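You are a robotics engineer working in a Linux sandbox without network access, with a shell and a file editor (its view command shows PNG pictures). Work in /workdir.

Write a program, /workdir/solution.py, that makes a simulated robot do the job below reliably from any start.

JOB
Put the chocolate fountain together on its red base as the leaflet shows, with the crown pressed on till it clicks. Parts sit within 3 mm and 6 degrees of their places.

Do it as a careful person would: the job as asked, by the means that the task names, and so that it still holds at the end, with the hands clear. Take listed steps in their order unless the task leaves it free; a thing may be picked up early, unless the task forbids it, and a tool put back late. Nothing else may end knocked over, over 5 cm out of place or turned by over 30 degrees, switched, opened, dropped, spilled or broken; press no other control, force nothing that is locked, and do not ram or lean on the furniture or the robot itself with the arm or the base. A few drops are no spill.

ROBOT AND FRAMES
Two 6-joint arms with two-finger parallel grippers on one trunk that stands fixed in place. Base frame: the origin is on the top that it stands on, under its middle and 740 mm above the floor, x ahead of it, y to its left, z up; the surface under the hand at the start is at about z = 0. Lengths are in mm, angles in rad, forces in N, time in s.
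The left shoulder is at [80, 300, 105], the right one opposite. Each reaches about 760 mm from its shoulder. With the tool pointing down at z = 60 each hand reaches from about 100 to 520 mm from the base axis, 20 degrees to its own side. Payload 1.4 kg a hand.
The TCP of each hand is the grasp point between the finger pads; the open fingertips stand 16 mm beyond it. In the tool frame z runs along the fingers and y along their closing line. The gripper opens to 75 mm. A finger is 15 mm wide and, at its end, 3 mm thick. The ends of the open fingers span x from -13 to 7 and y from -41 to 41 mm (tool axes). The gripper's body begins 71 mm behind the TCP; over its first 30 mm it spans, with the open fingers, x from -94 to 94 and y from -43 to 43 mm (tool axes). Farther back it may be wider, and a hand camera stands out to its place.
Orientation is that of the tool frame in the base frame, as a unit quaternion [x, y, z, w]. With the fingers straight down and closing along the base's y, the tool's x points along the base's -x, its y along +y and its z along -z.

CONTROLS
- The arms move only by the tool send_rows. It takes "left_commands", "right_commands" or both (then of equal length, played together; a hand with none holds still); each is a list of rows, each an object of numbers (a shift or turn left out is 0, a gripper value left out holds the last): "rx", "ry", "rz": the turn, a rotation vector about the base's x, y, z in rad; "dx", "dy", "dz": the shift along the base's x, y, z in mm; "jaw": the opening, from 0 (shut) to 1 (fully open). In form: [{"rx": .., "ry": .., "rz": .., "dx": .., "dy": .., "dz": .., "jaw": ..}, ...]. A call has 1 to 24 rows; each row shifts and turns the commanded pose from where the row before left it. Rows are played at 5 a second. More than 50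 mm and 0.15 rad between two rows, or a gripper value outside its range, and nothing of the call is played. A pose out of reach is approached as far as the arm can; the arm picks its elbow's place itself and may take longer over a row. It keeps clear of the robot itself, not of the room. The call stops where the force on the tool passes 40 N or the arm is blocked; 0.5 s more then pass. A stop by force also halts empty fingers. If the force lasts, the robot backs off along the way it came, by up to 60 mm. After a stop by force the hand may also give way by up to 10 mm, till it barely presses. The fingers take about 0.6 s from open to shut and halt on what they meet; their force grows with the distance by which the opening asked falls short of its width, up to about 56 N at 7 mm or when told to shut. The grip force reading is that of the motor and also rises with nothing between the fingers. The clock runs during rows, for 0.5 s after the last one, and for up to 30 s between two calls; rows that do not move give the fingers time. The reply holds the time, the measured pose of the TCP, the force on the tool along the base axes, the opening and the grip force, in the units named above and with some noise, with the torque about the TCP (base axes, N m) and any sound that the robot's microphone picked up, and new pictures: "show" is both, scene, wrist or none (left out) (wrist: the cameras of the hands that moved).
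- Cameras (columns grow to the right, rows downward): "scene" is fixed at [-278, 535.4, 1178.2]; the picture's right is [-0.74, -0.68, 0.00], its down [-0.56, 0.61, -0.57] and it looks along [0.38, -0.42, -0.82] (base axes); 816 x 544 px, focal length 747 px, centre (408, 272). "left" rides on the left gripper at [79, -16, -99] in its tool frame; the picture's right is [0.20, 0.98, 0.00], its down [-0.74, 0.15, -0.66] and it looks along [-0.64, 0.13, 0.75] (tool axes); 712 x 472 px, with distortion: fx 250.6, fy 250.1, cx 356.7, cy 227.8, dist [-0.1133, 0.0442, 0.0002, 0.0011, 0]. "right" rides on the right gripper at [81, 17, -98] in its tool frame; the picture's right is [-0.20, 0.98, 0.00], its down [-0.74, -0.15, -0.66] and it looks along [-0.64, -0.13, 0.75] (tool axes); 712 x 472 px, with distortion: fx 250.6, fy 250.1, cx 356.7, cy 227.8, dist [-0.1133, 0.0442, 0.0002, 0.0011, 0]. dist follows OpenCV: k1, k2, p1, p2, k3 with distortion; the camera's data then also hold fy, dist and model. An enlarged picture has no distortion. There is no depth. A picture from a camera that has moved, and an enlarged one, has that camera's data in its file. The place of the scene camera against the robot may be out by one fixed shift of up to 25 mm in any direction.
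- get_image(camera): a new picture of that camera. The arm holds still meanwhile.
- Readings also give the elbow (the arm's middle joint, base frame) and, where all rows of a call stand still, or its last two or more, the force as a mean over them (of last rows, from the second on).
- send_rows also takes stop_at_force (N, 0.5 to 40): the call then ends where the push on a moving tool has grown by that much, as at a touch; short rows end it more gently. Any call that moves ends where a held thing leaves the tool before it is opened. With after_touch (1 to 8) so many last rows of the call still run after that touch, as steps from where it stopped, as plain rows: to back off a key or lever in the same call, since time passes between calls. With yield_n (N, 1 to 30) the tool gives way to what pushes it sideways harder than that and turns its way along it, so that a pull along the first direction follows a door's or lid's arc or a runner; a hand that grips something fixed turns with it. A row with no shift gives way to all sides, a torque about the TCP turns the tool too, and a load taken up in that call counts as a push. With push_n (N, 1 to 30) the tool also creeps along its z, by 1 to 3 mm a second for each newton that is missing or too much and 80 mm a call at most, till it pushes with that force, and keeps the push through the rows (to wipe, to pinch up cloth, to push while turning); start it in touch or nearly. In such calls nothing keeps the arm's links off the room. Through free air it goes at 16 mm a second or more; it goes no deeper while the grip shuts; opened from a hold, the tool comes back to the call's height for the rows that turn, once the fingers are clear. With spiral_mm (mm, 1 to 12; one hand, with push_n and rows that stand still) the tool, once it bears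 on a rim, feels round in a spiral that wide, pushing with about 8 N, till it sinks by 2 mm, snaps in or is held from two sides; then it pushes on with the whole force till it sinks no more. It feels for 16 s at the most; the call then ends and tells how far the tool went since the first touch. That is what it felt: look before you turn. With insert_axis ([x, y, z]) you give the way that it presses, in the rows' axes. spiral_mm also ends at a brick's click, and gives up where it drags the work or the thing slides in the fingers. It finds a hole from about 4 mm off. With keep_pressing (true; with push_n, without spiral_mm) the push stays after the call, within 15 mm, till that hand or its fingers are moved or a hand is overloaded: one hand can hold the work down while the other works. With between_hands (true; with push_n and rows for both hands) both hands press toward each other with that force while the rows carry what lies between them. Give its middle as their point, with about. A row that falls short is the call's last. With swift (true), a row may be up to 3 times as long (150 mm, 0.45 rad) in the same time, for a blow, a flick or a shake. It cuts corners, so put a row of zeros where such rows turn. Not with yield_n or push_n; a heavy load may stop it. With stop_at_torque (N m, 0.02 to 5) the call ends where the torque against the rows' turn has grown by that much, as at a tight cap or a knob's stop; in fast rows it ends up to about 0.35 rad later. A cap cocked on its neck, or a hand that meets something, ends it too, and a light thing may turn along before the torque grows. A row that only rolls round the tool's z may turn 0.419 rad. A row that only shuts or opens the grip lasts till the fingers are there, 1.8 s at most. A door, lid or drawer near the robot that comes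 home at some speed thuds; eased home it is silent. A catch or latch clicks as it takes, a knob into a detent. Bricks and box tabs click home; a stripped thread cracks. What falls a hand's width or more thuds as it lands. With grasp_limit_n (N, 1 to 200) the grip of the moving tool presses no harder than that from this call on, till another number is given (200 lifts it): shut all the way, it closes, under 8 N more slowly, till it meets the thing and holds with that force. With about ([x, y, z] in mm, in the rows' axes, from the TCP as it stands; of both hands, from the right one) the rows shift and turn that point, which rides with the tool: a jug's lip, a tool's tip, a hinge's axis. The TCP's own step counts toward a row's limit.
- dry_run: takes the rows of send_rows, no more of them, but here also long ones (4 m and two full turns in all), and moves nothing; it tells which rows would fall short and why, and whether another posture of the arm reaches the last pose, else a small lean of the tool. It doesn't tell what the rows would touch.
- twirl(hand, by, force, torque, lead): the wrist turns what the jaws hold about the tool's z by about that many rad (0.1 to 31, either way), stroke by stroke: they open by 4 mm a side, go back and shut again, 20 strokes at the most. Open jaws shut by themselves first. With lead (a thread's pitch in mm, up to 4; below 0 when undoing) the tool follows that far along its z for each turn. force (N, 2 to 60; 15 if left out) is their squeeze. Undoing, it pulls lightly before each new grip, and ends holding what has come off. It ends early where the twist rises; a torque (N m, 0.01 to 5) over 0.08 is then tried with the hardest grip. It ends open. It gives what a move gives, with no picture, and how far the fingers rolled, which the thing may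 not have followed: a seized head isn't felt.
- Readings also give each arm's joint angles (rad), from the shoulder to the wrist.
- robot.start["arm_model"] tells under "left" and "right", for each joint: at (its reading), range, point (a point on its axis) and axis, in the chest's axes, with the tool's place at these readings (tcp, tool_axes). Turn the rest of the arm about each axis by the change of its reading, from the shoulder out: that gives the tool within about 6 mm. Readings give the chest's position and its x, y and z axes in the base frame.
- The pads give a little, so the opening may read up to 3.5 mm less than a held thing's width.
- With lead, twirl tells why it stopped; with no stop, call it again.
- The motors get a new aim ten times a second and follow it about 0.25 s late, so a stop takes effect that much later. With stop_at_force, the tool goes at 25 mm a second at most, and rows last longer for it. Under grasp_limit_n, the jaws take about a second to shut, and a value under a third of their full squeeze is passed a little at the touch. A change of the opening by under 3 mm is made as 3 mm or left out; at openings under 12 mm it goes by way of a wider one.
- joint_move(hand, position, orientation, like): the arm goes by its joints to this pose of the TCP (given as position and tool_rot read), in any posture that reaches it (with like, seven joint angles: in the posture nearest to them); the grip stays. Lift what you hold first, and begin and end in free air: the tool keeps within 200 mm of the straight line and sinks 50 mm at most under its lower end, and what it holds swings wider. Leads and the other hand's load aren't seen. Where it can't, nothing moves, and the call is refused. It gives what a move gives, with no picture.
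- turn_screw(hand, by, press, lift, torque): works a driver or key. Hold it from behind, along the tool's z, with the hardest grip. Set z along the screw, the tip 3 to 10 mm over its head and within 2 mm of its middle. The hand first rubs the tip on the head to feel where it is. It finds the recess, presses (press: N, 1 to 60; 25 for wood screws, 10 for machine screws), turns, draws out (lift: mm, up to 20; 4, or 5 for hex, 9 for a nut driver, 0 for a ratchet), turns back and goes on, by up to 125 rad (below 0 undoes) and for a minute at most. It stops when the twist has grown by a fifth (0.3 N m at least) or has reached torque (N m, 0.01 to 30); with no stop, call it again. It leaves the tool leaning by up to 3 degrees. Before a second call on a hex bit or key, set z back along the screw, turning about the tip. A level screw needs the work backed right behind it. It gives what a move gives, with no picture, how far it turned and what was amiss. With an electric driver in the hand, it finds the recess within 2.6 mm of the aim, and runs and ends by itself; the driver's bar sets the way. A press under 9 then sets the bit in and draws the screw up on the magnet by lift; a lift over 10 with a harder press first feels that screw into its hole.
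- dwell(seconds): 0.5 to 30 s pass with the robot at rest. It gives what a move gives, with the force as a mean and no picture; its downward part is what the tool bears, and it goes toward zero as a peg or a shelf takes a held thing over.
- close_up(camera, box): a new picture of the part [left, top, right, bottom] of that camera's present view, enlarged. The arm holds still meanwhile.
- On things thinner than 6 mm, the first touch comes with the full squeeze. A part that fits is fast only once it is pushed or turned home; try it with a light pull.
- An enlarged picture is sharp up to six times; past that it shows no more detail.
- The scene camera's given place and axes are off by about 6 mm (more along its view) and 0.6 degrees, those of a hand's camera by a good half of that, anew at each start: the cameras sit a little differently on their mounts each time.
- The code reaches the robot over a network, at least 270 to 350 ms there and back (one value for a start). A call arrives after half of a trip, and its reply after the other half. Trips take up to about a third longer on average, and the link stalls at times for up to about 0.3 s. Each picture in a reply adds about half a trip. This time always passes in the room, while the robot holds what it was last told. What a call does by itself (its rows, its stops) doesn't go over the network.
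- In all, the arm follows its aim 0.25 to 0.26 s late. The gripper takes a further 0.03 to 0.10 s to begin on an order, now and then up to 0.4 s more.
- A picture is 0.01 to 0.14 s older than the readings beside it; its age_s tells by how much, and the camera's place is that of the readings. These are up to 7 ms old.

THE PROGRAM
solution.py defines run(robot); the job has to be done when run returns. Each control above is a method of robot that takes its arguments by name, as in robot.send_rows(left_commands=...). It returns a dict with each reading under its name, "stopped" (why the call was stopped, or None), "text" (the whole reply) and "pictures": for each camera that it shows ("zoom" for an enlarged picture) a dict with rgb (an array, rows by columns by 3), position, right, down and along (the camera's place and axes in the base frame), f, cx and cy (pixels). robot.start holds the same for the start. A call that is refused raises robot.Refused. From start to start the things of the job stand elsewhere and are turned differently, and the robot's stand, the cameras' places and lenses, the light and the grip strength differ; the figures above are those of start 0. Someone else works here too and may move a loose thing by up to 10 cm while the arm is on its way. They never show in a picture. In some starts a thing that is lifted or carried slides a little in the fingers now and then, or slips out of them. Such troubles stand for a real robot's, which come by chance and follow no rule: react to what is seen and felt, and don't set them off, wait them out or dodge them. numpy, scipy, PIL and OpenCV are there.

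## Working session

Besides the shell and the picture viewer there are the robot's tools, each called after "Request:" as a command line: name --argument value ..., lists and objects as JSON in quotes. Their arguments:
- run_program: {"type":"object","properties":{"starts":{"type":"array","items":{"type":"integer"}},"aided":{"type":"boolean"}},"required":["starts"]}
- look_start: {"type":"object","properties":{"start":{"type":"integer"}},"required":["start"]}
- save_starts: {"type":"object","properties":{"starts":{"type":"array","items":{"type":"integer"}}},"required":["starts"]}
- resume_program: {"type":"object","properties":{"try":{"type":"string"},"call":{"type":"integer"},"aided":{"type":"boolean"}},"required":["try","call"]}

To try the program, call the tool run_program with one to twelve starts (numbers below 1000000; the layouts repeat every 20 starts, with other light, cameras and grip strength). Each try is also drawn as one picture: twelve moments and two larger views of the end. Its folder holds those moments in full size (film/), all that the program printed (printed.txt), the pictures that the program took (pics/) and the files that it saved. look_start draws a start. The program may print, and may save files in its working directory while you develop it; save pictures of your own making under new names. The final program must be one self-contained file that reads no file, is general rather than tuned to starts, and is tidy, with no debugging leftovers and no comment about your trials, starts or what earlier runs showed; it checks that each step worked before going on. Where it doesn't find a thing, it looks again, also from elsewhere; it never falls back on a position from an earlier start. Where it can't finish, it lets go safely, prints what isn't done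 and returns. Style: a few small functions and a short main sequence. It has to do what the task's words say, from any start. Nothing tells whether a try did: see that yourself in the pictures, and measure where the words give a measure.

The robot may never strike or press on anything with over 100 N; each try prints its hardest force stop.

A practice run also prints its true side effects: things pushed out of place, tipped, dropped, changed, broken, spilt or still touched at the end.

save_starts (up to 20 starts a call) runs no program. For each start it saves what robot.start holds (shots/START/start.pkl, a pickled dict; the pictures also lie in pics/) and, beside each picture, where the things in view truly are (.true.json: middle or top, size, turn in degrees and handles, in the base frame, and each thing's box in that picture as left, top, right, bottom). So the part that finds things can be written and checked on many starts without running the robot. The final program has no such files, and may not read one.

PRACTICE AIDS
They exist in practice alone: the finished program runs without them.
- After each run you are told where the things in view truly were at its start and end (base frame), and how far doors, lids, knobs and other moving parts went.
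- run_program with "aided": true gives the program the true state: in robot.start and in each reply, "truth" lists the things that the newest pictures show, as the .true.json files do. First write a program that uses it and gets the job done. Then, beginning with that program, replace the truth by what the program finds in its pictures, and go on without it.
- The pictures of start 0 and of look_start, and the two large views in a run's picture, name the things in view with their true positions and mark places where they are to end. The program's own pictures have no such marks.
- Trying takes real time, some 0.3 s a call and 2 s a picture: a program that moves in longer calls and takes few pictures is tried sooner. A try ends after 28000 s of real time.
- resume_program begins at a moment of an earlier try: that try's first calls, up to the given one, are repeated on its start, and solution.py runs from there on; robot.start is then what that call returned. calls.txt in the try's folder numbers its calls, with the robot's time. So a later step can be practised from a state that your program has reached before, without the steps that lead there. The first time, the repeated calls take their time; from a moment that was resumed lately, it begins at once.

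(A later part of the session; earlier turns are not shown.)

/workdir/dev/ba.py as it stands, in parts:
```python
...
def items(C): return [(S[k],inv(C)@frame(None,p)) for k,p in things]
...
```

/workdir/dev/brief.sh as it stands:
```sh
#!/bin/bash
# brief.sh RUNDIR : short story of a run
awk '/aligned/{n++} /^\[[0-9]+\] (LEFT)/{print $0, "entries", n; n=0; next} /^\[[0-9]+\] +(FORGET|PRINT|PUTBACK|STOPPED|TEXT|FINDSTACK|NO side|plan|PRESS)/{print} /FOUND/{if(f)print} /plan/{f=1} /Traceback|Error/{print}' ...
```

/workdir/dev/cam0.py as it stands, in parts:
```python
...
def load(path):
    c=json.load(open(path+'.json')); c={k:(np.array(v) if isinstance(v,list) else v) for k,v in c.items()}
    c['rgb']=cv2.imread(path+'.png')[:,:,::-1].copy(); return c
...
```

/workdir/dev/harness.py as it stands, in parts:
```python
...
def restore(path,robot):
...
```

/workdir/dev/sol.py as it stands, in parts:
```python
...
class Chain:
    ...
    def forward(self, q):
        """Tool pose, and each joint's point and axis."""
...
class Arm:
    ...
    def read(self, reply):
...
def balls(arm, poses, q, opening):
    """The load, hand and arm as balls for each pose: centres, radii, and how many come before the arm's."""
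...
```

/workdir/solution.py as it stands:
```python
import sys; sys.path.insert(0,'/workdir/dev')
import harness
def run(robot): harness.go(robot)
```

Request:
run_program --starts '[103,104,106,107,108,109,110,111,113,115,117,122]'

```text
start 103: the program ran to its end; ended at 1229 s after 723 calls; force stops 3, the hardest at 72 N; side effects: none; picture: runs/015_start103/film.png
truly, at the start (base frame, mm): red fountain base middle [290.0, -50.0, 54.0], turned -90.0 degrees; steel fountain basin middle [310.0, 210.0, 24.0], turned 179.0 degrees; white spiral auger middle [375.0, -290.0, 88.0], turned 180.0 degrees; cream fountain tower middle [375.0, -213.0, 100.0], turned -180.0 degrees; large steel tier middle [260.0, -403.0, 22.0], turned -180.0 degrees; red spacer sleeve middle [375.0, -365.0, 20.0], turned -180.0 degrees; middle steel tier middle [258.0, -250.0, 22.0], turned -180.0 degrees; red spacer sleeve middle [375.0, -438.0, 20.0], turned 180.0 degrees; small steel tier middle [369.0, 369.0, 22.0], turned 179.0 degrees; cream fountain crown middle [254.0, 371.0, 20.0], turned 179.0 degrees; brown basin tray middle [312.0, 270.0, 7.0], turned 179.0 degrees; brown tower tray middle [300.0, -325.0, 12.0], turned -180.0 degrees; fountain leaflet middle [586.0, -37.0, 133.0], turned -88.0 degrees
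truly, at the end (base frame, mm): red fountain base middle [291.0, -51.0, 54.0], turned -89.0 degrees; steel fountain basin middle [291.0, -50.0, 89.0], turned 163.0 degrees; cream fountain tower middle [292.0, -49.0, 169.0], turned -166.0 degrees; large steel tier middle [292.0, -49.0, 138.0], turned -139.0 degrees; red spacer sleeve middle [291.0, -50.0, 216.0], turned -119.0 degrees; middle steel tier middle [292.0, -49.0, 184.0], turned -107.0 degrees; red spacer sleeve middle [292.0, -49.0, 170.0], turned -59.0 degrees; small steel tier middle [292.0, -50.0, 230.0], turned 88.0 degrees; cream fountain crown middle [292.0, -49.0, 264.0], turned 139.0 degrees; brown tower tray middle [305.0, -326.0, 12.0], turned -180.0 degrees; brown basin tray middle [312.0, 270.0, 7.0], turned 179.0 degrees
[295] the large tier is not seen in the fingers
[297] the right arm was stopped: stopped in row 4 (right hand): the force on the tool passed its limit at 70 N (the readings are from after the stop); the commanded pose is now the measured one
[325] the right arm was stopped: stopped in row 8 (right hand): the force on the tool passed its limit at 72 N (the readings are from after the stop); the commanded pose is now the measured one
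[327] the right arm was stopped: stopped in row 4 (right hand): the force on the tool passed its limit at 66 N (the readings are from after the stop); the commanded pose is now the measured one
[398] the first sleeve is not where it was
[723] The fountain is put together.
real 2748 cpu 105 pics 195

start 104: the program ran to its end; ended at 1190 s after 636 calls; force stops 1, the hardest at 62 N; side effects: none; picture: runs/015_start104/film.png
truly, at the start (base frame, mm): red fountain base middle [290.0, -50.0, 54.0], turned -90.0 degrees; steel fountain basin middle [329.0, 193.0, 24.0], turned -173.0 degrees; white spiral auger middle [375.0, -290.0, 88.0], turned 180.0 degrees; cream fountain tower middle [375.0, -213.0, 100.0], turned -180.0 degrees; large steel tier middle [260.0, -403.0, 22.0], turned -180.0 degrees; red spacer sleeve middle [375.0, -365.0, 20.0], turned -180.0 degrees; middle steel tier middle [258.0, -250.0, 22.0], turned -180.0 degrees; red spacer sleeve middle [375.0, -438.0, 20.0], turned 180.0 degrees; small steel tier middle [364.0, 359.0, 22.0], turned -173.0 degrees; cream fountain crown middle [249.0, 345.0, 20.0], turned -173.0 degrees; brown basin tray middle [322.0, 253.0, 7.0], turned -173.0 degrees; brown tower tray middle [300.0, -325.0, 12.0], turned -180.0 degrees; fountain leaflet middle [586.0, -42.0, 133.0], turned -93.0 degrees; folded red t-shirt middle [492.0, -506.0, -215.0], turned -91.0 degrees; folded grey jeans middle [222.0, -502.0, -186.0], turned -89.0 degrees; folded grey jeans middle [217.0, -504.0, -212.0], turned -91.0 degrees
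truly, at the end (base frame, mm): red fountain base middle [287.0, -103.0, 54.0], turned -103.0 degrees; steel fountain basin middle [287.0, -102.0, 89.0], turned 146.0 degrees; cream fountain tower middle [287.0, -102.0, 169.0], turned -143.0 degrees; large steel tier middle [287.0, -101.0, 138.0], turned -107.0 degrees; middle steel tier middle [287.0, -102.0, 184.0], turned 179.0 degrees; red spacer sleeve middle [286.0, -101.0, 216.0], turned -143.0 degrees; small steel tier middle [458.0, -188.0, 17.0], turned -92.0 degrees; cream fountain crown middle [263.0, 400.0, 29.0], turned 155.0 degrees; brown tower tray middle [298.0, -340.0, 12.0], turned -179.0 degrees; brown basin tray middle [338.0, 287.0, 7.0], turned -175.0 degrees
[532] the fingers missed the crown
[544] the fingers missed the crown
[555] the fingers missed the crown
[624] the crown is not seen in the fingers
[630] the crown is not where it was
[635] the left arm was stopped: stopped in row 6 (left hand): the force on the tool passed its limit at 62 N (the readings are from after the stop); the commanded pose is now the measured one
[636] Not in place: crown
real 2609 cpu 97 pics 169

start 106: the program ran to its end; ended at 1500 s after 779 calls; force stops 1, the hardest at 49 N; side effects: none; picture: runs/015_start106/film.png
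truly, at the start (base frame, mm): red fountain base middle [290.0, -50.0, 54.0], turned -90.0 degrees; steel fountain basin middle [307.0, 195.0, 24.0], turned 179.0 degrees; white spiral auger middle [375.0, -290.0, 88.0], turned 180.0 degrees; cream fountain tower middle [375.0, -213.0, 100.0], turned -180.0 degrees; large steel tier middle [260.0, -403.0, 22.0], turned -180.0 degrees; red spacer sleeve middle [375.0, -365.0, 20.0], turned -180.0 degrees; middle steel tier middle [258.0, -250.0, 22.0], turned -180.0 degrees; red spacer sleeve middle [375.0, -438.0, 20.0], turned 180.0 degrees; small steel tier middle [365.0, 354.0, 22.0], turned 179.0 degrees; cream fountain crown middle [250.0, 356.0, 20.0], turned 179.0 degrees; brown basin tray middle [308.0, 255.0, 7.0], turned 179.0 degrees; brown tower tray middle [300.0, -325.0, 12.0], turned -180.0 degrees; fountain leaflet middle [569.0, 29.0, 133.0], turned -95.0 degrees; folded red t-shirt middle [496.0, -499.0, -195.0], turned -89.0 degrees; folded red t-shirt middle [492.0, -506.0, -215.0], turned -91.0 degrees; folded grey jeans middle [222.0, -502.0, -186.0], turned -89.0 degrees
truly, at the end (base frame, mm): red fountain base middle [290.0, -50.0, 54.0], turned -90.0 degrees; steel fountain basin middle [289.0, -50.0, 89.0], turned 156.0 degrees; cream fountain tower middle [289.0, -51.0, 169.0], turned -177.0 degrees; large steel tier middle [288.0, -51.0, 138.0], turned -134.0 degrees; red spacer sleeve middle [289.0, -50.0, 170.0], turned -120.0 degrees; middle steel tier middle [289.0, -50.0, 184.0], turned -106.0 degrees; red spacer sleeve middle [289.0, -50.0, 216.0], turned -109.0 degrees; small steel tier middle [289.0, -50.0, 230.0], turned 82.0 degrees; cream fountain crown middle [289.0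, -51.0, 264.0], turned 146.0 degrees; brown tower tray middle [300.0, -325.0, 12.0], turned -180.0 degrees; brown basin tray middle [308.0, 255.0, 7.0], turned 179.0 degrees
truly, parts that move: pizza box right front ear turns from 90 (shut) to 0 (open) degrees: -0 at the start, -0 to -0 on the way, -0 at the end; pizza box front wall turns from 90 (shut) to 0 (open) degrees: -0 at the start, -0 to -0 on the way, -0 at the end; pizza box wall top turns from 90 (shut) to 0 (open) degrees: -0 at the start, -0 to -0 on the way, -0 at the end
[267] the fingers missed the large tier
[278] the fingers missed the large tier
[417] the right arm was stopped: stopped in row 9 (right hand): the force on the tool passed its limit at 49 N (the readings are from after the stop) (hand on the robot's body); the commanded pose is now the measured one
[471] the first sleeve is not to be found
[779] The fountain is put together.
real 2685 cpu 131 pics 249

start 107: the program ran to its end; ended at 1095 s after 675 calls; force stops 0; side effects: none; picture: runs/015_start107/film.png
truly, at the start (base frame, mm): red fountain base middle [290.0, 150.0, 54.0], turned -90.0 degrees; steel fountain basin middle [307.0, 397.0, 24.0], turned 178.0 degrees; white spiral auger middle [375.0, -90.0, 88.0], turned 180.0 degrees; cream fountain tower middle [375.0, -13.0, 100.0], turned -180.0 degrees; large steel tier middle [260.0, -203.0, 22.0], turned -180.0 degrees; red spacer sleeve middle [375.0, -165.0, 20.0], turned -180.0 degrees; middle steel tier middle [258.0, -50.0, 22.0], turned -180.0 degrees; red spacer sleeve middle [375.0, -238.0, 20.0], turned 180.0 degrees; small steel tier middle [369.0, 554.0, 22.0], turned 178.0 degrees; cream fountain crown middle [254.0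, 559.0, 20.0], turned 178.0 degrees; fountain leaflet middle [583.0, 219.0, 133.0], turned -88.0 degrees; brown basin tray middle [309.0, 457.0, 7.0], turned 178.0 degrees; brown tower tray middle [300.0, -125.0, 12.0], turned -180.0 degrees
truly, at the end (base frame, mm): red fountain base middle [290.0, 150.0, 54.0], turned -90.0 degrees; steel fountain basin middle [291.0, 150.0, 89.0], turned 111.0 degrees; cream fountain tower middle [292.0, 150.0, 169.0], turned -159.0 degrees; large steel tier middle [292.0, 151.0, 138.0], turned 163.0 degrees; middle steel tier middle [292.0, 150.0, 184.0], turned -168.0 degrees; small steel tier middle [292.0, 150.0, 230.0], turned 104.0 degrees; cream fountain crown middle [292.0, 150.0, 264.0], turned 90.0 degrees; brown basin tray middle [309.0, 457.0, 7.0], turned 178.0 degrees; brown tower tray middle [300.0, -125.0, 12.0], turned -180.0 degrees; fountain leaflet middle [583.0, 219.0, 133.0], turned -88.0 degrees
[675] The fountain is put together.
real 2545 cpu 90 pics 181

start 108: the program ran to its end; ended at 1018 s after 581 calls; force stops 0; side effects: none; picture: runs/015_start108/film.png
truly, at the start (base frame, mm): red fountain base middle [290.0, 100.0, 54.0], turned -90.0 degrees; steel fountain basin middle [318.0, 333.0, 24.0], turned -176.0 degrees; white spiral auger middle [375.0, -140.0, 88.0], turned 180.0 degrees; cream fountain tower middle [375.0, -63.0, 100.0], turned -180.0 degrees; large steel tier middle [260.0, -253.0, 22.0], turned -180.0 degrees; red spacer sleeve middle [375.0, -215.0, 20.0], turned -180.0 degrees; middle steel tier middle [258.0, -100.0, 22.0], turned -180.0 degrees; red spacer sleeve middle [375.0, -288.0, 20.0], turned 180.0 degrees; small steel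 tier middle [362.0, 496.0, 22.0], turned -176.0 degrees; cream fountain crown middle [248.0, 489.0, 20.0], turned -176.0 degrees; brown basin tray middle [314.0, 393.0, 7.0], turned -176.0 degrees; brown tower tray middle [300.0, -175.0, 12.0], turned -180.0 degrees; fountain leaflet middle [563.0, 124.0, 133.0], turned -91.0 degrees
truly, at the end (base frame, mm): red fountain base middle [290.0, 100.0, 54.0], turned -90.0 degrees; steel fountain basin middle [291.0, 100.0, 89.0], turned 165.0 degrees; cream fountain tower middle [291.0, 99.0, 169.0], turned -166.0 degrees; large steel tier middle [292.0, 99.0, 138.0], turned -93.0 degrees; middle steel tier middle [291.0, 100.0, 184.0], turned -165.0 degrees; small steel tier middle [291.0, 99.0, 230.0], turned 99.0 degrees; cream fountain crown middle [291.0, 99.0, 264.0], turned 97.0 degrees; brown basin tray middle [314.0, 393.0, 7.0], turned -176.0 degrees; brown tower tray middle [300.0, -175.0, 12.0], turned -180.0 degrees
[581] The fountain is put together.
real 2409 cpu 88 pics 166

start 109: the program ran to its end; ended at 994 s after 588 calls; force stops 0; side effects: none; picture: runs/015_start109/film.png
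truly, at the start (base frame, mm): red fountain base middle [290.0, -50.0, 54.0], turned -90.0 degrees; steel fountain basin middle [304.0, 180.0, 24.0], turned 179.0 degrees; white spiral auger middle [375.0, -290.0, 88.0], turned 180.0 degrees; cream fountain tower middle [375.0, -213.0, 100.0], turned -180.0 degrees; large steel tier middle [260.0, -403.0, 22.0], turned -180.0 degrees; red spacer sleeve middle [375.0, -365.0, 20.0], turned -180.0 degrees; middle steel tier middle [258.0, -250.0, 22.0], turned -180.0 degrees; red spacer sleeve middle [375.0, -438.0, 20.0], turned 180.0 degrees; small steel tier middle [361.0, 339.0, 22.0], turned 179.0 degrees; cream fountain crown middle [246.0, 341.0, 20.0], turned 179.0 degrees; brown basin tray middle [304.0, 240.0, 7.0], turned 179.0 degrees; brown tower tray middle [300.0, -325.0, 12.0], turned -180.0 degrees; fountain leaflet middle [594.0, -19.0, 133.0], turned -90.0 degrees
truly, at the end (base frame, mm): red fountain base middle [290.0, -50.0, 54.0], turned -90.0 degrees; steel fountain basin middle [291.0, -50.0, 89.0], turned 128.0 degrees; cream fountain tower middle [291.0, -50.0, 169.0], turned -178.0 degrees; large steel tier middle [291.0, -50.0, 138.0], turned -135.0 degrees; red spacer sleeve middle [292.0, -49.0, 170.0], turned -119.0 degrees; middle steel tier middle [292.0, -50.0, 184.0], turned -107.0 degrees; red spacer sleeve middle [292.0, -50.0, 216.0], turned -108.0 degrees; small steel tier middle [291.0, -50.0, 230.0], turned 81.0 degrees; cream fountain crown middle [291.0, -50.0, 264.0], turned 148.0 degrees; brown tower tray middle [300.0, -325.0, 12.0], turned 180.0 degrees; brown basin tray middle [304.0, 240.0, 7.0], turned 179.0 degrees
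[588] The fountain is put together.
real 2364 cpu 91 pics 167

start 110: the program ran to its end; ended at 1554 s after 707 calls; force stops 0; side effects: none; picture: runs/015_start110/film.png
truly, at the start (base frame, mm): red fountain base middle [290.0, -50.0, 54.0], turned -90.0 degrees; steel fountain basin middle [312.0, 222.0, 24.0], turned 180.0 degrees; white spiral auger middle [375.0, -290.0, 88.0], turned 180.0 degrees; cream fountain tower middle [375.0, -213.0, 100.0], turned -180.0 degrees; large steel tier middle [260.0, -403.0, 22.0], turned -180.0 degrees; red spacer sleeve middle [375.0, -365.0, 20.0], turned -180.0 degrees; middle steel tier middle [258.0, -250.0, 22.0], turned -180.0 degrees; red spacer sleeve middle [375.0, -438.0, 20.0], turned 180.0 degrees; small steel tier middle [369.0, 381.0, 22.0], turned 180.0 degrees; cream fountain crown middle [254.0, 382.0, 20.0], turned 180.0 degrees; brown basin tray middle [313.0, 282.0, 7.0], turned 180.0 degrees; brown tower tray middle [300.0, -325.0, 12.0], turned -180.0 degrees; fountain leaflet middle [569.0, 17.0, 133.0], turned -86.0 degrees; folded red t-shirt middle [496.0, -499.0, -195.0], turned -89.0 degrees; folded red t-shirt middle [492.0, -506.0, -215.0], turned -91.0 degrees; folded grey jeans middle [222.0, -502.0, -186.0], turned -89.0 degrees
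truly, at the end (base frame, mm): red fountain base middle [290.0, -50.0, 54.0], turned -90.0 degrees; steel fountain basin middle [290.0, -50.0, 89.0], turned 160.0 degrees; cream fountain tower middle [290.0, -49.0, 169.0], turned -176.0 degrees; large steel tier middle [290.0, -49.0, 138.0], turned -135.0 degrees; red spacer sleeve middle [375.0, -365.0, 20.0], turned 180.0 degrees; middle steel tier middle [258.0, -250.0, 22.0], turned 180.0 degrees; red spacer sleeve middle [375.0, -438.0, 20.0], turned 180.0 degrees; small steel tier middle [369.0, 381.0, 22.0], turned 180.0 degrees; cream fountain crown middle [254.0, 382.0, 20.0], turned 180.0 degrees; brown tower tray middle [300.0, -325.0, 12.0], turned 180.0 degrees; brown basin tray middle [313.0, 282.0, 7.0], turned 180.0 degrees
truly, parts that move: pizza box right front ear turns from 90 (shut) to 0 (open) degrees: -0 at the start, -0 to -0 on the way, -0 at the end
[474] the first sleeve is not where it was
[528] the first sleeve is not to be found
[582] the first sleeve is not to be found
[636] the first sleeve is not to be found
[690] the first sleeve is not to be found
[706] the first sleeve is not where it was
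[707] Not in place: first sleeve, middle tier, second sleeve, small tier, crown
real 2358 cpu 170 pics 299

start 111: the program ran to its end; ended at 921 s after 543 calls; force stops 0; side effects: none; picture: runs/015_start111/film.png
truly, at the start (base frame, mm): red fountain base middle [290.0, -50.0, 54.0], turned -90.0 degrees; steel fountain basin middle [300.0, 165.0, 24.0], turned 180.0 degrees; white spiral auger middle [375.0, -290.0, 88.0], turned 180.0 degrees; cream fountain tower middle [375.0, -213.0, 100.0], turned -180.0 degrees; large steel tier middle [260.0, -403.0, 22.0], turned -180.0 degrees; red spacer sleeve middle [375.0, -365.0, 20.0], turned -180.0 degrees; middle steel tier middle [258.0, -250.0, 22.0], turned -180.0 degrees; red spacer sleeve middle [375.0, -438.0, 20.0], turned 180.0 degrees; small steel tier middle [355.0, 325.0, 22.0], turned -180.0 degrees; cream fountain crown middle [240.0, 325.0, 20.0], turned 180.0 degrees; brown tower tray middle [300.0, -325.0, 12.0], turned -180.0 degrees; brown basin tray middle [300.0, 225.0, 7.0], turned -180.0 degrees; fountain leaflet middle [583.0, -56.0, 133.0], turned -95.0 degrees
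truly, at the end (base frame, mm): red fountain base middle [290.0, -50.0, 54.0], turned -90.0 degrees; steel fountain basin middle [291.0, -50.0, 89.0], turned 135.0 degrees; cream fountain tower middle [291.0, -49.0, 169.0], turned -177.0 degrees; large steel tier middle [291.0, -49.0, 138.0], turned -134.0 degrees; red spacer sleeve middle [291.0, -49.0, 170.0], turned -118.0 degrees; middle steel tier middle [291.0, -49.0, 184.0], turned -106.0 degrees; red spacer sleeve middle [291.0, -49.0, 216.0], turned -108.0 degrees; small steel tier middle [291.0, -49.0, 230.0], turned 88.0 degrees; cream fountain crown middle [291.0, -49.0, 264.0], turned 156.0 degrees; brown tower tray middle [300.0, -325.0, 12.0], turned 180.0 degrees; brown basin tray middle [300.0, 225.0, 7.0], turned 180.0 degrees
[543] The fountain is put together.
real 2096 cpu 87 pics 155

start 113: the program ran to its end; ended at 482 s after 284 calls; force stops 0; side effects: none; picture: runs/015_start113/film.png
truly, at the start (base frame, mm): red fountain base middle [290.0, 200.0, 54.0], turned -90.0 degrees; steel fountain basin middle [337.0, 452.0, 24.0], turned -171.0 degrees; white spiral auger middle [375.0, -40.0, 88.0], turned 180.0 degrees; cream fountain tower middle [375.0, 37.0, 100.0], turned -180.0 degrees; large steel tier middle [260.0, -153.0, 22.0], turned -180.0 degrees; red spacer sleeve middle [375.0, -115.0, 20.0], turned -180.0 degrees; middle steel tier middle [258.0, 0.0, 22.0], turned -180.0 degrees; red spacer sleeve middle [375.0, -188.0, 20.0], turned 180.0 degrees; small steel tier middle [366.0, 619.0, 22.0], turned -171.0 degrees; cream fountain crown middle [253.0, 601.0, 20.0], turned -171.0 degrees; fountain leaflet middle [586.0, 154.0, 133.0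], turned -90.0 degrees; brown basin tray middle [328.0, 511.0, 7.0], turned -171.0 degrees; brown tower tray middle [300.0, -75.0, 12.0], turned -180.0 degrees
truly, at the end (base frame, mm): red fountain base middle [290.0, 200.0, 54.0], turned -90.0 degrees; steel fountain basin middle [291.0, 200.0, 89.0], turned 105.0 degrees; cream fountain tower middle [292.0, 200.0, 169.0], turned 137.0 degrees; large steel tier middle [292.0, 200.0, 138.0], turned 173.0 degrees; red spacer sleeve middle [375.0, -115.0, 20.0], turned -180.0 degrees; middle steel tier middle [258.0, 0.0, 22.0], turned -180.0 degrees; red spacer sleeve middle [375.0, -188.0, 20.0], turned -180.0 degrees; small steel tier middle [366.0, 619.0, 22.0], turned -171.0 degrees; cream fountain crown middle [253.0, 601.0, 20.0], turned -171.0 degrees; brown basin tray middle [328.0, 511.0, 7.0], turned -171.0 degrees
[283] the left arm has no clear way
[283] the left arm has no clear way
[283] the left arm has no clear way
[283] the left arm has no clear way
[283] the left arm has no clear way
[283] the left arm has no clear way
[284] Not in place: first sleeve, middle tier, second sleeve, small tier, crown
real 952 cpu 49 pics 81

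start 115: the program ran to its end; ended at 448 s after 194 calls; force stops 0; side effects: none; picture: runs/015_start115/film.png
truly, at the start (base frame, mm): red fountain base middle [290.0, 100.0, 54.0], turned -90.0 degrees; steel fountain basin middle [300.0, 315.0, 24.0], turned 180.0 degrees; white spiral auger middle [375.0, -140.0, 88.0], turned 180.0 degrees; cream fountain tower middle [375.0, -63.0, 100.0], turned -180.0 degrees; large steel tier middle [260.0, -253.0, 22.0], turned -180.0 degrees; red spacer sleeve middle [375.0, -215.0, 20.0], turned -180.0 degrees; middle steel tier middle [258.0, -100.0, 22.0], turned -180.0 degrees; red spacer sleeve middle [375.0, -288.0, 20.0], turned 180.0 degrees; small steel tier middle [355.0, 475.0, 22.0], turned -180.0 degrees; cream fountain crown middle [240.0, 475.0, 20.0], turned 180.0 degrees; brown basin tray middle [300.0, 375.0, 7.0], turned -180.0 degrees; fountain leaflet middle [572.0, 191.0, 133.0], turned -96.0 degrees; brown tower tray middle [300.0, -175.0, 12.0], turned -180.0 degrees
truly, at the end (base frame, mm): red fountain base middle [290.0, 100.0, 54.0], turned -90.0 degrees; steel fountain basin middle [302.0, 311.0, 24.0], turned -178.0 degrees; white spiral auger middle [375.0, -140.0, 88.0], turned 180.0 degrees; cream fountain tower middle [375.0, -63.0, 100.0], turned -180.0 degrees; large steel tier middle [260.0, -253.0, 22.0], turned -180.0 degrees; middle steel tier middle [258.0, -100.0, 22.0], turned -180.0 degrees; red spacer sleeve middle [375.0, -288.0, 20.0], turned 180.0 degrees; small steel tier middle [355.0, 475.0, 22.0], turned -180.0 degrees; cream fountain crown middle [240.0, 475.0, 20.0], turned -180.0 degrees; brown basin tray middle [300.0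, 375.0, 7.0], turned -180.0 degrees; brown tower tray middle [300.0, -175.0, 12.0], turned -180.0 degrees
[51] the right arm was stopped: stopped in row 24 (right hand): the arm was blocked; the commanded pose is now the measured one
[79] the right arm was stopped: stopped in row 23 (right hand): the arm was blocked; the commanded pose is now the measured one
[106] the right arm was stopped: stopped in row 23 (right hand): the arm was blocked; the commanded pose is now the measured one
[136] the right arm was stopped: stopped in row 23 (right hand): the arm was blocked; the commanded pose is now the measured one
[163] the right arm was stopped: stopped in row 23 (right hand): the arm was blocked; the commanded pose is now the measured one
[193] the right arm was stopped: stopped in row 23 (right hand): the arm was blocked; the commanded pose is now the measured one
[194] Not in place: basin, auger, tower, large tier, first sleeve, middle tier, second sleeve, small tier, crown
real 747 cpu 43 pics 47

start 117: the program ran to its end; ended at 1100 s after 622 calls; force stops 0; side effects: none; picture: runs/015_start117/film.png
truly, at the start (base frame, mm): red fountain base middle [290.0, 150.0, 54.0], turned -90.0 degrees; steel fountain basin middle [301.0, 428.0, 24.0], turned -180.0 degrees; white spiral auger middle [375.0, -90.0, 88.0], turned 180.0 degrees; cream fountain tower middle [375.0, -13.0, 100.0], turned -180.0 degrees; large steel tier middle [260.0, -203.0, 22.0], turned -180.0 degrees; red spacer sleeve middle [375.0, -165.0, 20.0], turned -180.0 degrees; middle steel tier middle [258.0, -50.0, 22.0], turned -180.0 degrees; red spacer sleeve middle [375.0, -238.0, 20.0], turned 180.0 degrees; small steel tier middle [355.0, 589.0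, 22.0], turned -180.0 degrees; cream fountain crown middle [240.0, 588.0, 20.0], turned -180.0 degrees; fountain leaflet middle [579.0, 197.0, 133.0], turned -83.0 degrees; brown tower tray middle [300.0, -125.0, 12.0], turned -180.0 degrees; brown basin tray middle [301.0, 488.0, 7.0], turned -180.0 degrees
truly, at the end (base frame, mm): red fountain base middle [290.0, 150.0, 54.0], turned -90.0 degrees; steel fountain basin middle [290.0, 149.0, 89.0], turned 102.0 degrees; white spiral auger middle [290.0, 150.0, 173.0], turned -154.0 degrees; cream fountain tower middle [290.0, 149.0, 169.0], turned -159.0 degrees; large steel tier middle [291.0, 150.0, 138.0], turned 175.0 degrees; middle steel tier middle [290.0, 148.0, 184.0], turned -167.0 degrees; small steel tier middle [291.0, 149.0, 230.0], turned 102.0 degrees; cream fountain crown middle [290.0, 149.0, 264.0], turned 91.0 degrees; brown basin tray middle [301.0, 488.0, 7.0], turned -180.0 degrees; brown tower tray middle [300.0, -125.0, 12.0], turned -180.0 degrees
[622] The fountain is put together.
real 2399 cpu 86 pics 169

start 122: the program ran to its end; ended at 970 s after 562 calls; force stops 0; side effects: none; picture: runs/015_start122/film.png
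truly, at the start (base frame, mm): red fountain base middle [290.0, 200.0, 54.0], turned -90.0 degrees; steel fountain basin middle [332.0, 430.0, 24.0], turned -173.0 degrees; white spiral auger middle [375.0, -40.0, 88.0], turned 180.0 degrees; cream fountain tower middle [375.0, 37.0, 100.0], turned -180.0 degrees; large steel tier middle [260.0, -153.0, 22.0], turned -180.0 degrees; red spacer sleeve middle [375.0, -115.0, 20.0], turned -180.0 degrees; middle steel tier middle [258.0, 0.0, 22.0], turned -180.0 degrees; red spacer sleeve middle [375.0, -188.0, 20.0], turned 180.0 degrees; small steel tier middle [368.0, 596.0, 22.0], turned -173.0 degrees; cream fountain crown middle [253.0, 582.0, 20.0], turned -173.0 degrees; fountain leaflet middle [583.0, 175.0, 133.0], turned -90.0 degrees; brown basin tray middle [325.0, 490.0, 7.0], turned -173.0 degrees; brown tower tray middle [300.0, -75.0, 12.0], turned -180.0 degrees
truly, at the end (base frame, mm): steel fountain basin middle [290.0, 200.0, 89.0], turned 109.0 degrees; cream fountain tower middle [290.0, 200.0, 169.0], turned 143.0 degrees; large steel tier middle [291.0, 201.0, 138.0], turned 172.0 degrees; middle steel tier middle [291.0, 200.0, 184.0], turned -158.0 degrees; small steel tier middle [290.0, 200.0, 230.0], turned 115.0 degrees; cream fountain crown middle [290.0, 200.0, 264.0], turned 109.0 degrees; brown basin tray middle [325.0, 490.0, 7.0], turned -173.0 degrees
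[562] The fountain is put together.
real 2206 cpu 92 pics 170
```

```bash
cd /workdir/runs; for d in 015*; do echo $d $(stat -c '%y' $d/solution.py $d/log.txt | cut -c12-19); done
```

```text
015_start103 02:08:31 02:54:19
015_start104 02:09:28 02:52:58
015_start106 02:09:04 02:53:51
015_start107 02:09:37 02:52:05
015_start108 02:08:57 02:49:07
015_start109 02:08:30 02:47:55
015_start110 02:08:31 02:47:49
015_start111 02:09:39 02:44:37
015_start113 02:08:25 02:24:18
015_start115 02:09:06 02:21:34
015_start117 02:09:02 02:49:02
015_start122 02:09:35 02:46:24
```

```bash
cd /workdir/dev; for s in 103 104 106; do echo == $s; ./brief.sh ../runs/015_start$s 130 | grep -v "LEFT.*True.*entries [12]$" | uniq | head -45; done
```

```text
== 103
[24] plan basin left [ 42.  -40.2 -57.3] [302.3 211.    5.1]
[123] LEFT basin True rel [ 0.1 -0.3 69.5] tilt [-0.  -0.1] world [283.  -49.6  69.8] [0.2 0. ] entries 3
[123] plan auger right [36.  31.6 48.3] [ 366.9 -291.2    5. ]
[173] plan tower right [29.  45.7 48.4] [ 367.  -213.6    4.9]
[244] plan large tier right [33.   1.3 48.4] [ 251.5 -404.9    4.9]
[268] FINDSTACK False [282.5 -49.1   0.9]
[269] FINDSTACK False [283.5 -49.1   0.9]
[269] PRINT watch failed
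[273] FINDSTACK False [283.1 -49.9   0.9]
[280] PUTBACK
[295] PRINT the large tier is not seen in the fingers
[295] plan large tier right [33.  1. 48.] [ 250.  -405.3    5.2]
[296] STOPPED stopped in row 4 (right hand): the force on the tool passed its limit at 70 N (the readings are from after the stop)
[297] PRINT the right arm was stopped: stopped in row 4 (right hand): the force on the tool passed its limit at 70 N (the readings
[297] plan large tier right [33.  1. 48.] [ 250.  -405.3    5.2]
[310] STOPPED stopped in row 8 (right hand): the force on the tool passed its limit at 72 N (the readings are from after the stop)
[311] PUTBACK
[325] PRINT the right arm was stopped: stopped in row 8 (right hand): the force on the tool passed its limit at 72 N (the readings
[325] plan large tier right [33.   0.7 48.2] [ 253.2 -408.2    6.2]
[326] STOPPED stopped in row 4 (right hand): the force on the tool passed its limit at 66 N (the readings are from after the stop)
[327] PRINT the right arm was stopped: stopped in row 4 (right hand): the force on the tool passed its limit at 66 N (the readings
[327] plan large tier right [33.   0.7 48.2] [ 253.2 -408.2    6.2]
[386] plan first sleeve right [ 37.  -74.   48.6] [ 374.1 -439.9    4.1]
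[397] FORGET first sleeve [ 375.  -440.4    4.1]
[398] PRINT the first sleeve is not where it was
[407] FOUND first sleeve [ 375.7 -441.6    2. ]
[407] plan first sleeve right [ 37.  -74.2  48.7] [ 375.7 -441.6    2. ]
[465] plan middle tier right [ 37.  -24.9  48.6] [ 249.9 -248.6    5.1]
[525] plan second sleeve right [ 41.  -12.   48.8] [ 368.1 -365.2    4.4]
[580] plan small tier left [ 37.   33.2 -57.5] [362.4 370.9   5. ]
[642] plan crown left [ 47.  -18.4 -57.6] [247.5 374.4   5.2]
[714] TEXT heard: snap
[716]   PRESS None h 175.3 off [-1.7 -0.2] tilt [0.3 0.2] lag [ 8.  -6.1  1.6] F [ 4.4 -0.5  4. ]
[723] PRINT The fountain is put together.
== 104
[25] plan basin left [ 42.  -20.5 -54.6] [347.3 192.8   5.1]
[75] plan auger right [36.  31.6 45. ] [ 393.7 -290.6    5.1]
[132] plan tower right [29.  44.6 45.1] [ 394.  -213.3    4.8]
[210] plan large tier right [33.   4.5 45. ] [ 278.4 -404.2    5. ]
[267] plan first sleeve right [ 37.  -11.2  45. ] [ 395.1 -366.3    4.6]
[324] plan middle tier right [ 37.  -16.9  45.2] [ 276.6 -249.8    5. ]
[385] plan second sleeve right [ 41.  -22.8  45.3] [ 395.3 -441.1    4.6]
[441] plan small tier left [ 37.  -29.9 -54.3] [385. 358.   5.]
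[519] plan crown left [ 42.  -18.3 -54.4] [269.5 343.6   5. ]
[532] PRINT the fingers missed the crown
[532] plan crown left [ 42.  -17.6 -54.6] [269.7 346.    5.1]
[544] PRINT the fingers missed the crown
[544] plan crown left [ 42.  -17.3 -54.6] [269.7 347.1   5.1]
[555] PRINT the fingers missed the crown
[555] plan crown left [ 42.   42.5 -54.6] [270.2 346.6   5.2]
[576] FINDSTACK False [308.3 -50.4   0.3]
[577] FINDSTACK False [308.5 -50.6   0.3]
[577] PRINT watch failed
[581] FINDSTACK True [ 300.1 -101.6    0.3]
[587] FINDSTACK False [ 301.  -105.9    0.3]
[588] FINDSTACK False [ 297.2 -104.4    0.3]
[588] PRINT watch failed
[598] PUTBACK
[604] TEXT heard: thud
[624] PRINT the crown is not seen in the fingers
[624] plan crown left [ 42.  -16.9 -59.2] [277.1 350.6   5.2]
[628] FORGET crown [277.1 350.6   5.2]
[630] PRINT the crown is not where it was
[634] STOPPED stopped in row 6 (left hand): the force on the tool passed its limit at 62 N (the readings are from after the stop);
[635] PRINT the left arm was stopped: stopped in row 6 (left hand): the force on the tool passed its limit at 62 N (the readings a
[636] PRINT Not in place: crown
== 106
[65] plan basin left [ 42.  -33.8 -56.9] [308.6 190.5   5.1]
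[127] plan auger right [36.  30.9 46.7] [ 373.8 -295.     5. ]
[181] plan tower right [29.  44.6 46.7] [ 374.7 -217.7    4.9]
[254] plan large tier right [33.   1.6 46.8] [ 259.4 -407.9    5.1]
[267] PRINT the fingers missed the large tier
[267] plan large tier right [33.   1.5 46.8] [ 258.6 -408.     5.3]
[270] FORGET first sleeve [ 377.8 -369.7    3.5]
[278] PRINT the fingers missed the large tier
[348] plan large tier right [33.   1.3 46.8] [ 257.8 -408.3    5.3]
[416] STOPPED stopped in row 9 (right hand): the force on the tool passed its limit at 49 N (the readings are from after the stop)
[417] PRINT the right arm was stopped: stopped in row 9 (right hand): the force on the tool passed its limit at 49 N (the readings
[471] PRINT the first sleeve is not to be found
[496] FOUND first sleeve [ 376.5 -369.8    3.2]
[496] plan first sleeve right [ 37.  -12.5  46.8] [ 376.5 -369.8    3.2]
[551] plan middle tier right [ 37.  -27.   46.7] [ 257.7 -254.3    4.9]
[599] plan second sleeve right [ 41.  -24.6  46.9] [ 376.5 -444.8    3.1]
[651] plan small tier left [ 37.   38.8 -56.9] [369.3 348.3   4.9]
[715] plan crown left [ 47.  -25.1 -57.1] [254.6 351.9   5.6]
[770] TEXT heard: snap
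[772]   PRESS None h 174.8 off [-6.1  0.5] tilt [ 1.2 -0.1] lag [5.7 4.5 1. ] F [1.7 1.3 0.6]
[779] PRINT The fountain is put together.
```

```bash
cd /workdir/dev; for s in 110 113 115; do echo == $s; ./brief.sh ../runs/015_start$s 130 | grep -v "LEFT.*True.*entries [12]$" | uniq | head -22; done; for s in 107 108 109 111 117 122; do echo $s $(./brief.sh ../runs/015_start$s | grep LEFT | sed 's/.*entries //') $(./brief.sh ../runs/015_start$s | grep -c FORGET); done
```

```text
== 110
[73] plan basin left [ 42.  -36.4 -56.3] [308.  227.1   5.1]
[131] FOUND large tier [ 264.1 -398.6    5. ]
[171] FOUND first sleeve [ 379.5 -431.4    5. ]
[179] plan auger right [36.  32.9 48. ] [ 377.4 -284.1    4.9]
[183] FORGET first sleeve [ 379.2 -432.1    4.9]
[283] plan tower right [29.  46.3 48. ] [ 376.2 -207.4    4.8]
[367] FOUND first sleeve [ 380.7 -434.2    4.2]
[405] FOUND second sleeve [ 378.3 -358.7    5. ]
[405] plan large tier right [33.   3.7 48. ] [ 263.  -400.2    3.3]
[463] plan first sleeve right [ 37.  -72.8  48. ] [ 380.8 -434.6    3.1]
[473] FORGET first sleeve [ 381.3 -434.5    3. ]
[474] PRINT the first sleeve is not where it was
[528] PRINT the first sleeve is not to be found
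[582] PRINT the first sleeve is not to be found
[636] PRINT the first sleeve is not to be found
[690] PRINT the first sleeve is not to be found
[699] FOUND first sleeve [ 380.4 -434.3    4.1]
[699] plan first sleeve right [ 37.  -72.7  48.1] [ 380.4 -434.3    4.1]
[705] FORGET first sleeve [ 379.8 -434.4    3.3]
[706] PRINT the first sleeve is not where it was
[707] PRINT Not in place: first sleeve, middle tier, second sleeve, small tier, crown
== 113
[24] plan basin left [ 42.   29.3 -54.1] [330.1 451.5   5.1]
[75] plan auger right [36.  30.  65.9] [371.6 -38.5   5.1]
[128] plan tower left [ 29.  -10.1 -54.1] [370.3  38.4   4.9]
[213] plan large tier left [ 33.  -46.4 -53.5] [ 257.7 -153.5    4.9]
[280] plan first sleeve left [ 37.  -77.2 -43.6] [ 374.7 -188.4    4.7]
[283] PRINT the left arm has no clear way
[283] plan first sleeve left [ 37.  -77.2 -43.6] [ 374.7 -188.4    4.7]
[283] PRINT the left arm has no clear way
[283] plan first sleeve left [ 37.  -77.2 -43.6] [ 374.7 -188.4    4.7]
[283] PRINT the left arm has no clear way
[283] plan first sleeve left [ 37.  -77.2 -43.6] [ 374.7 -188.4    4.7]
[283] PRINT the left arm has no clear way
[283] plan first sleeve left [ 37.  -77.2 -43.6] [ 374.7 -188.4    4.7]
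[283] PRINT the left arm has no clear way
[283] plan first sleeve left [ 37.  -77.2 -43.6] [ 374.7 -188.4    4.7]
[283] PRINT the left arm has no clear way
[284] PRINT Not in place: first sleeve, middle tier, second sleeve, small tier, crown
== 115
[24] plan basin left [ 42.  -25.8 -62. ] [287.8 316.8   5.1]
[38] STOPPED stopped in row 24 (right hand): the arm was blocked; the commanded pose is now the measured one
[39] PUTBACK
[51] PRINT the right arm was stopped: stopped in row 24 (right hand): the arm was blocked; the commanded pose is now the measured 
[51] plan basin left [ 42.  -25.9 -61.9] [288.8 316.6   5.3]
[66] STOPPED stopped in row 23 (right hand): the arm was blocked; the commanded pose is now the measured one
[67] PUTBACK
[79] PRINT the right arm was stopped: stopped in row 23 (right hand): the arm was blocked; the commanded pose is now the measured 
[79] plan basin left [ 42.  -25.6 -62. ] [289.  317.8   5.4]
[92] STOPPED stopped in row 23 (right hand): the arm was blocked; the commanded pose is now the measured one
[93] PUTBACK
[106] PRINT the right arm was stopped: stopped in row 23 (right hand): the arm was blocked; the commanded pose is now the measured
[106] plan basin left [ 42.  -25.3 -62. ] [288.7 318.7   5.8]
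[120] STOPPED stopped in row 23 (right hand): the arm was blocked; the commanded pose is now the measured one
[121] PUTBACK
[136] PRINT the right arm was stopped: stopped in row 23 (right hand): the arm was blocked; the commanded pose is now the measured
[136] plan basin left [ 42.  -25.4 -62.1] [288.3 318.7   5.9]
[139] FORGET small tier [349.3 480.    5. ]
[149] STOPPED stopped in row 23 (right hand): the arm was blocked; the commanded pose is now the measured one
[150] PUTBACK
[163] PRINT the right arm was stopped: stopped in row 23 (right hand): the arm was blocked; the commanded pose is now the measured
[166] FOUND small tier [348.1 479.8   3.4]
107 1 1 2 5 1 1 1 1 1 0
108 1 1 2 1 1 1 1 1 1 0
109 1 1 2 1 1 1 1 1 2 0
111 1 1 2 1 1 1 1 1 1 0
117 1 1 2 1 2 1 1 1 1 0
122 1 1 2 1 1 1 1 1 1 0
```

```bash
cd /workdir/dev; grep -v " fit " ../runs/015_start115/log.txt | sed -n '/\[24\] plan/,/\[39\]/p' | cut -c1-170; python3 - <<'E'
import pickle, sol, numpy as np
np.set_printoptions(precision=2,suppress=True,linewidth=200)
for run,calls in (('015_start115',(37,38)),('015_start106',(415,416)),('015_start104',(633,634))):
    R,C=pickle.load(open(f'/workdir/runs/{run}/rec.pkl','rb'))
    for c in C:
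        if c[0] in calls:
            print(run,c[0],c[1],[ (k,len(v)) for k,v in c[2].items() if isinstance(v,list)]); 
            if c[3]['stopped']: print({k:v for k,v in c[3].items() if any(w in k for w in ('position','angles','elbow','force','stopped')) and 'chest' not in k}); print(c[3]['text'][:400])
E
```

```text
[24] plan basin left [ 42.  -25.8 -62. ] [287.8 316.8   5.1]
[25]   travelled right [ 240.3 -426.1  290. ] miss [-0.8  2.1 -2.2]
[26]   jaws left (62,) -> 62.0 0.0
[27]   travelled left [265.3 327.7 101.6] miss [-2.3  1.1 -1.1]
[33]   jaws left (0,) -> 33.1 51.1
[33] TAKE basin 33.1 [12.8 -1.  17.3] [ 0.1 -0.1]
[35]  HOLD 33.1 [13.   0.  17.5] [288.3 318.9  42.6] [ 0.3 -0.1]
[36]   travelled left [277.7 107.  156.1] miss [-4.8  2.8 -3.7]
[37]  HOLD 33.1 [13.   0.  17.5] [274.8 106.7 129.1] [ 0.7 -1.1]
[37]   side view right [  60.  -101.2  199.3] far 300 angle 105
[37]   jaws right (75,) -> 74.9 None
[38] STOPPED stopped in row 24 (right hand): the arm was blocked; the commanded pose is now the measured one
[39] PUTBACK
015_start115 37 close_up [('box', 4)]
015_start115 38 send_rows [('right_commands', 24)]
{'stopped': 'stopped in row 24 (right hand): the arm was blocked; the commanded pose is now the measured one', 'left_position': [280.3, 102.5, 156.3], 'left_wrist_force': [0.3, -0.2, -0.2], 'left_grip_force': 50.9, 'left_joint angles': [0.553, -0.45, 0.0, 2.229, 0.581, 1.166, -0.333], 'left_elbow': [-21.0, 349.9, 343.0], 'right_position': [165.6, -19.5, 235.8], 'right_wrist_force': [1.0, 0.2, -0.5], 'right_grip_force': 0.1, 'right_joint angles': [1.461, -0.543, 0.0, 2.098, 0.618, 2.145, 0.469], 'right_elbow': [47.0, -416.0, 330.9], 'stopped in row 24 (right hand)': 'the arm was blocked; the commanded pose is now the measured one'}
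time: 97.9
left_position: [280.3, 102.5, 156.3]
left_tool_rot: [0.458, 0.786, -0.226, 0.35]
left_wrist_force: [0.3, -0.2, -0.2]
left_moment: [-0.03, -0.06, 0.01]
left_opening: 33.1
left_grip_force: 50.9
left_joint angles: [0.553, -0.45, 0.0, 2.229, 0.581, 1.166, -0.333]
left_elbow: [-21.0, 349.9, 343.0]
right_position: [165.6, -19.5, 235.8]
right_tool_rot: [-0.287, 0.809, 0.225, 0.461]
right_wrist
015_start106 415 get_image []
015_start106 416 send_rows [('right_commands', 24)]
{'stopped': "stopped in row 9 (right hand): the force on the tool passed its limit at 49 N (the readings are from after the stop) (hand on the robot's body); the commanded pose is now the measured one", 'left_position': [241.8, 308.0, 216.7], 'left_wrist_force': [0.0, 0.8, 0.2], 'left_grip_force': 0.0, 'left_joint angles': [0.0, -0.415, 0.0, 1.773, 1.433, 1.602, -0.068], 'left_elbow': [-26.9, 300.0, 347.1], 'right_position': [153.8, -114.5, 141.1], 'right_wrist_force': [1.0, 0.2, -2.4], 'right_grip_force': 0.0, 'right_joint angles': [1.822, -1.225, 0.0, 2.824, 0.398, 2.642, 0.435], 'right_elbow': [117.1, -521.2, 194.0], 'stopped in row 9 (right hand)': "the force on the tool passed its limit at 49 N (the readings are from after the stop) (hand on the robot's body); the commanded pose is now the measured one"}
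time: 822.0
left_position: [241.8, 308.0, 216.7]
left_tool_rot: [0.031, 0.984, 0.021, 0.175]
left_wrist_force: [0.0, 0.8, 0.2]
left_moment: [0.01, 0.0, 0.02]
left_opening: 74.9
left_grip_force: 0.0
left_joint angles: [0.0, -0.415, 0.0, 1.773, 1.433, 1.602, -0.068]
left_elbow: [-26.9, 300.0, 347.1]
right_position: [153.8, -114.5, 141.1]
right_tool_rot: [-0.25, 0.732, 0.237, 0.587]
right_wrist_force
015_start104 633 get_image []
015_start104 634 send_rows [('left_commands', 24)]
{'stopped': 'stopped in row 6 (left hand): the force on the tool passed its limit at 62 N (the readings are from after the stop); the commanded pose is now the measured one', 'left_position': [204.4, 302.8, 41.7], 'left_wrist_force': [-0.4, -0.3, 5.4], 'left_grip_force': 0.0, 'left_joint angles': [0.384, -0.101, 0.0, 2.351, 1.218, 2.155, 1.244], 'left_elbow': [54.0, 301.8, 368.1], 'right_position': [230.8, -417.3, 280.6], 'right_wrist_force': [-0.3, 0.7, -0.3], 'right_grip_force': 0.1, 'right_joint angles': [-0.621, -0.569, 0.0, 1.703, 1.251, 1.531, -0.065], 'right_elbow': [-39.1, -228.9, 326.9], 'stopped in row 6 (left hand)': 'the force on the tool passed its limit at 62 N (the readings are from after the stop); the commanded pose is now the measured one'}
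time: 1184.5
left_position: [204.4, 302.8, 41.7]
left_tool_rot: [-0.351, 0.878, 0.309, 0.1]
left_wrist_force: [-0.4, -0.3, 5.4]
left_moment: [-0.27, -0.27, 0.04]
left_opening: 74.8
left_grip_force: 0.0
left_joint angles: [0.384, -0.101, 0.0, 2.351, 1.218, 2.155, 1.244]
left_elbow: [54.0, 301.8, 368.1]
right_position: [230.8, -417.3, 280.6]
right_tool_rot: [0.248, 0.895, -0.107, 0.354]
right_wrist_
```

```bash
cd /workdir/runs; ls 015_start115/film; python3 - <<'E'
import cv2,glob,numpy as np
a=cv2.imread('/workdir/runs/015_start115/film.png'); print(a.shape); cv2.imwrite('/workdir/pics/dbg.png',a[:600])
E
```

```text
00_0s.png
01_29s.png
02_49s.png
03_78s.png
04_105s.png
05_125s.png
06_160s.png
07_192s.png
08_245s.png
09_309s.png
10_367s.png
11_448s.png
(1000, 1280, 3)
```

```bash
cd /workdir/dev; grep  "travelled" ../runs/015_start106/log.txt | awk -F'[][]' '$2>370 && $2<424' | cut -c1-120; cat > t_blk.py <<'E'
import pickle, numpy as np, sys, os
os.chdir('/tmp'); sys.path.insert(0,'/workdir/dev')
import harness; from harness import S
from scipy.spatial.distance import cdist
def state(run,snap,call):
    W,jobs,_=harness.restore(f'/workdir/runs/{run}/snap_{snap}.pkl',None)
    R,C=pickle.load(open(f'/workdir/runs/{run}/rec.pkl','rb'))
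    for c in C:
        if c[0]<=call and 'left_position' in c[3]:
            for a in W.arms: a.read(c[3])
    return W,jobs,C
if __name__=='__main__':
  for run,snap,call in (('015_start115',1,38),('015_start106',5,416)):
    W,jobs,C=state(run,snap,call)
    a=W.arms[1]; o=W.arms[0]
    P,r,n=S.balls(a,a.reading[None],a.q[None],75); P=P[0]; Q,s,_=S.balls(o,o.reading[None],o.q[None],75)
    g=np.linalg.norm(P[:,:2],axis=1)-r; print(run,'mast axis gap',g.min(),g.argmin(),n,P[g.argmin()],'other',(cdist(P,Q[0])-r[:,None]-s).min(), 'limits',a.chain.limits.T.round(2))
    print(a.chain.forward(a.q)[1])
    rows=[c for c in C if c[0]==call][0][2]['right_commands']; print(np.array([[r[k] for k in ('dx','dy','dz','rx','ry','rz')] for r in rows[:10]])*[1,1,1,57,57,57])
E
python3 t_blk.py
```

```text
[413]   travelled right [ 240.  -426.1  290. ] miss [ -56.7  215.7 -103.5]
[414]   travelled left [244.8 300.1 220. ] miss [ 1.9  1.2 -0.1]
[419]   travelled right [ 240.  -426.1  290. ] miss [-1.6 -1.  -2. ]
[420]   travelled left [244.8 300.1 220. ] miss [ 2.3  1.5 -0.4]
[422]   travelled left [190.6 169.3 220. ] miss [ 2.3  0.4 -0.6]
015_start115 mast axis gap 74.84295971191787 7 26 [ 90.1 -38.2 285.8] other 91.6261632080225 limits [[-2.6 -1.5  0.  -1.5  0.  -2.1]
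 [ 3.   2.1  3.   1.5  3.1  2.1]]
[[  60.1 -299.9   64.2]
 [  62.3 -280.   105.1]
 [  47.4 -415.6  331.1]
 [  74.  -173.   395. ]
 [  83.2  -90.2  385.6]
 [ 102.5  -90.2  336.3]]
[[ 7.1  9.4 -4.2  0.3  0.4  2.8]
 [10.2 12.1 -3.1  0.1 -0.4  2.9]
 [10.4 13.9 -3.   0.1 -0.5  3. ]
 [10.  15.6 -3.2  0.1 -0.5  3.2]
 [ 9.2 17.6 -3.4  0.2 -0.5  3.3]
 [ 8.4 19.6 -3.6  0.2 -0.5  3.5]
 [ 7.  21.7 -3.9  0.3 -0.5  3.7]
 [ 5.2 23.6 -4.1  0.3 -0.5  3.9]
 [ 3.  25.2 -4.3  0.4 -0.5  4.1]
 [ 0.5 26.3 -4.4  0.4 -0.5  4.1]]
015_start106 mast axis gap 120.41344337464045 18 26 [  84.2 -108.6  161.9] other 340.0158542639633 limits [[-2.6 -1.5  0.  -1.5  0.  -2.1]
 [ 3.   2.1  3.   1.5  3.1  2.1]]
[[  59.8 -299.9   64.1]
 [  54.8 -280.5  105. ]
 [ 116.6 -521.1  194.5]
 [  55.3 -282.3  247.6]
 [  34.4 -201.2  253. ]
 [  64.7 -194.4  210. ]]
[[-3.3 11.6 -6.2  0.1 -1.2  2.7]
 [-3.3 11.8 -6.3  0.1 -1.2  2.7]
 [-3.5 12.2 -6.5  0.1 -1.3  2.8]
 [-3.6 12.7 -6.8  0.1 -1.3  2.9]
 [-3.8 13.4 -7.2  0.1 -1.4  3.1]
 [-4.  14.2 -7.6  0.1 -1.5  3.3]
 [-4.3 15.  -8.1  0.1 -1.5  3.5]
 [-4.5 15.9 -8.5  0.1 -1.6  3.7]
 [-4.8 16.8 -9.   0.1 -1.7  3.8]
 [-5.  17.5 -9.4  0.2 -1.8  4. ]]
```

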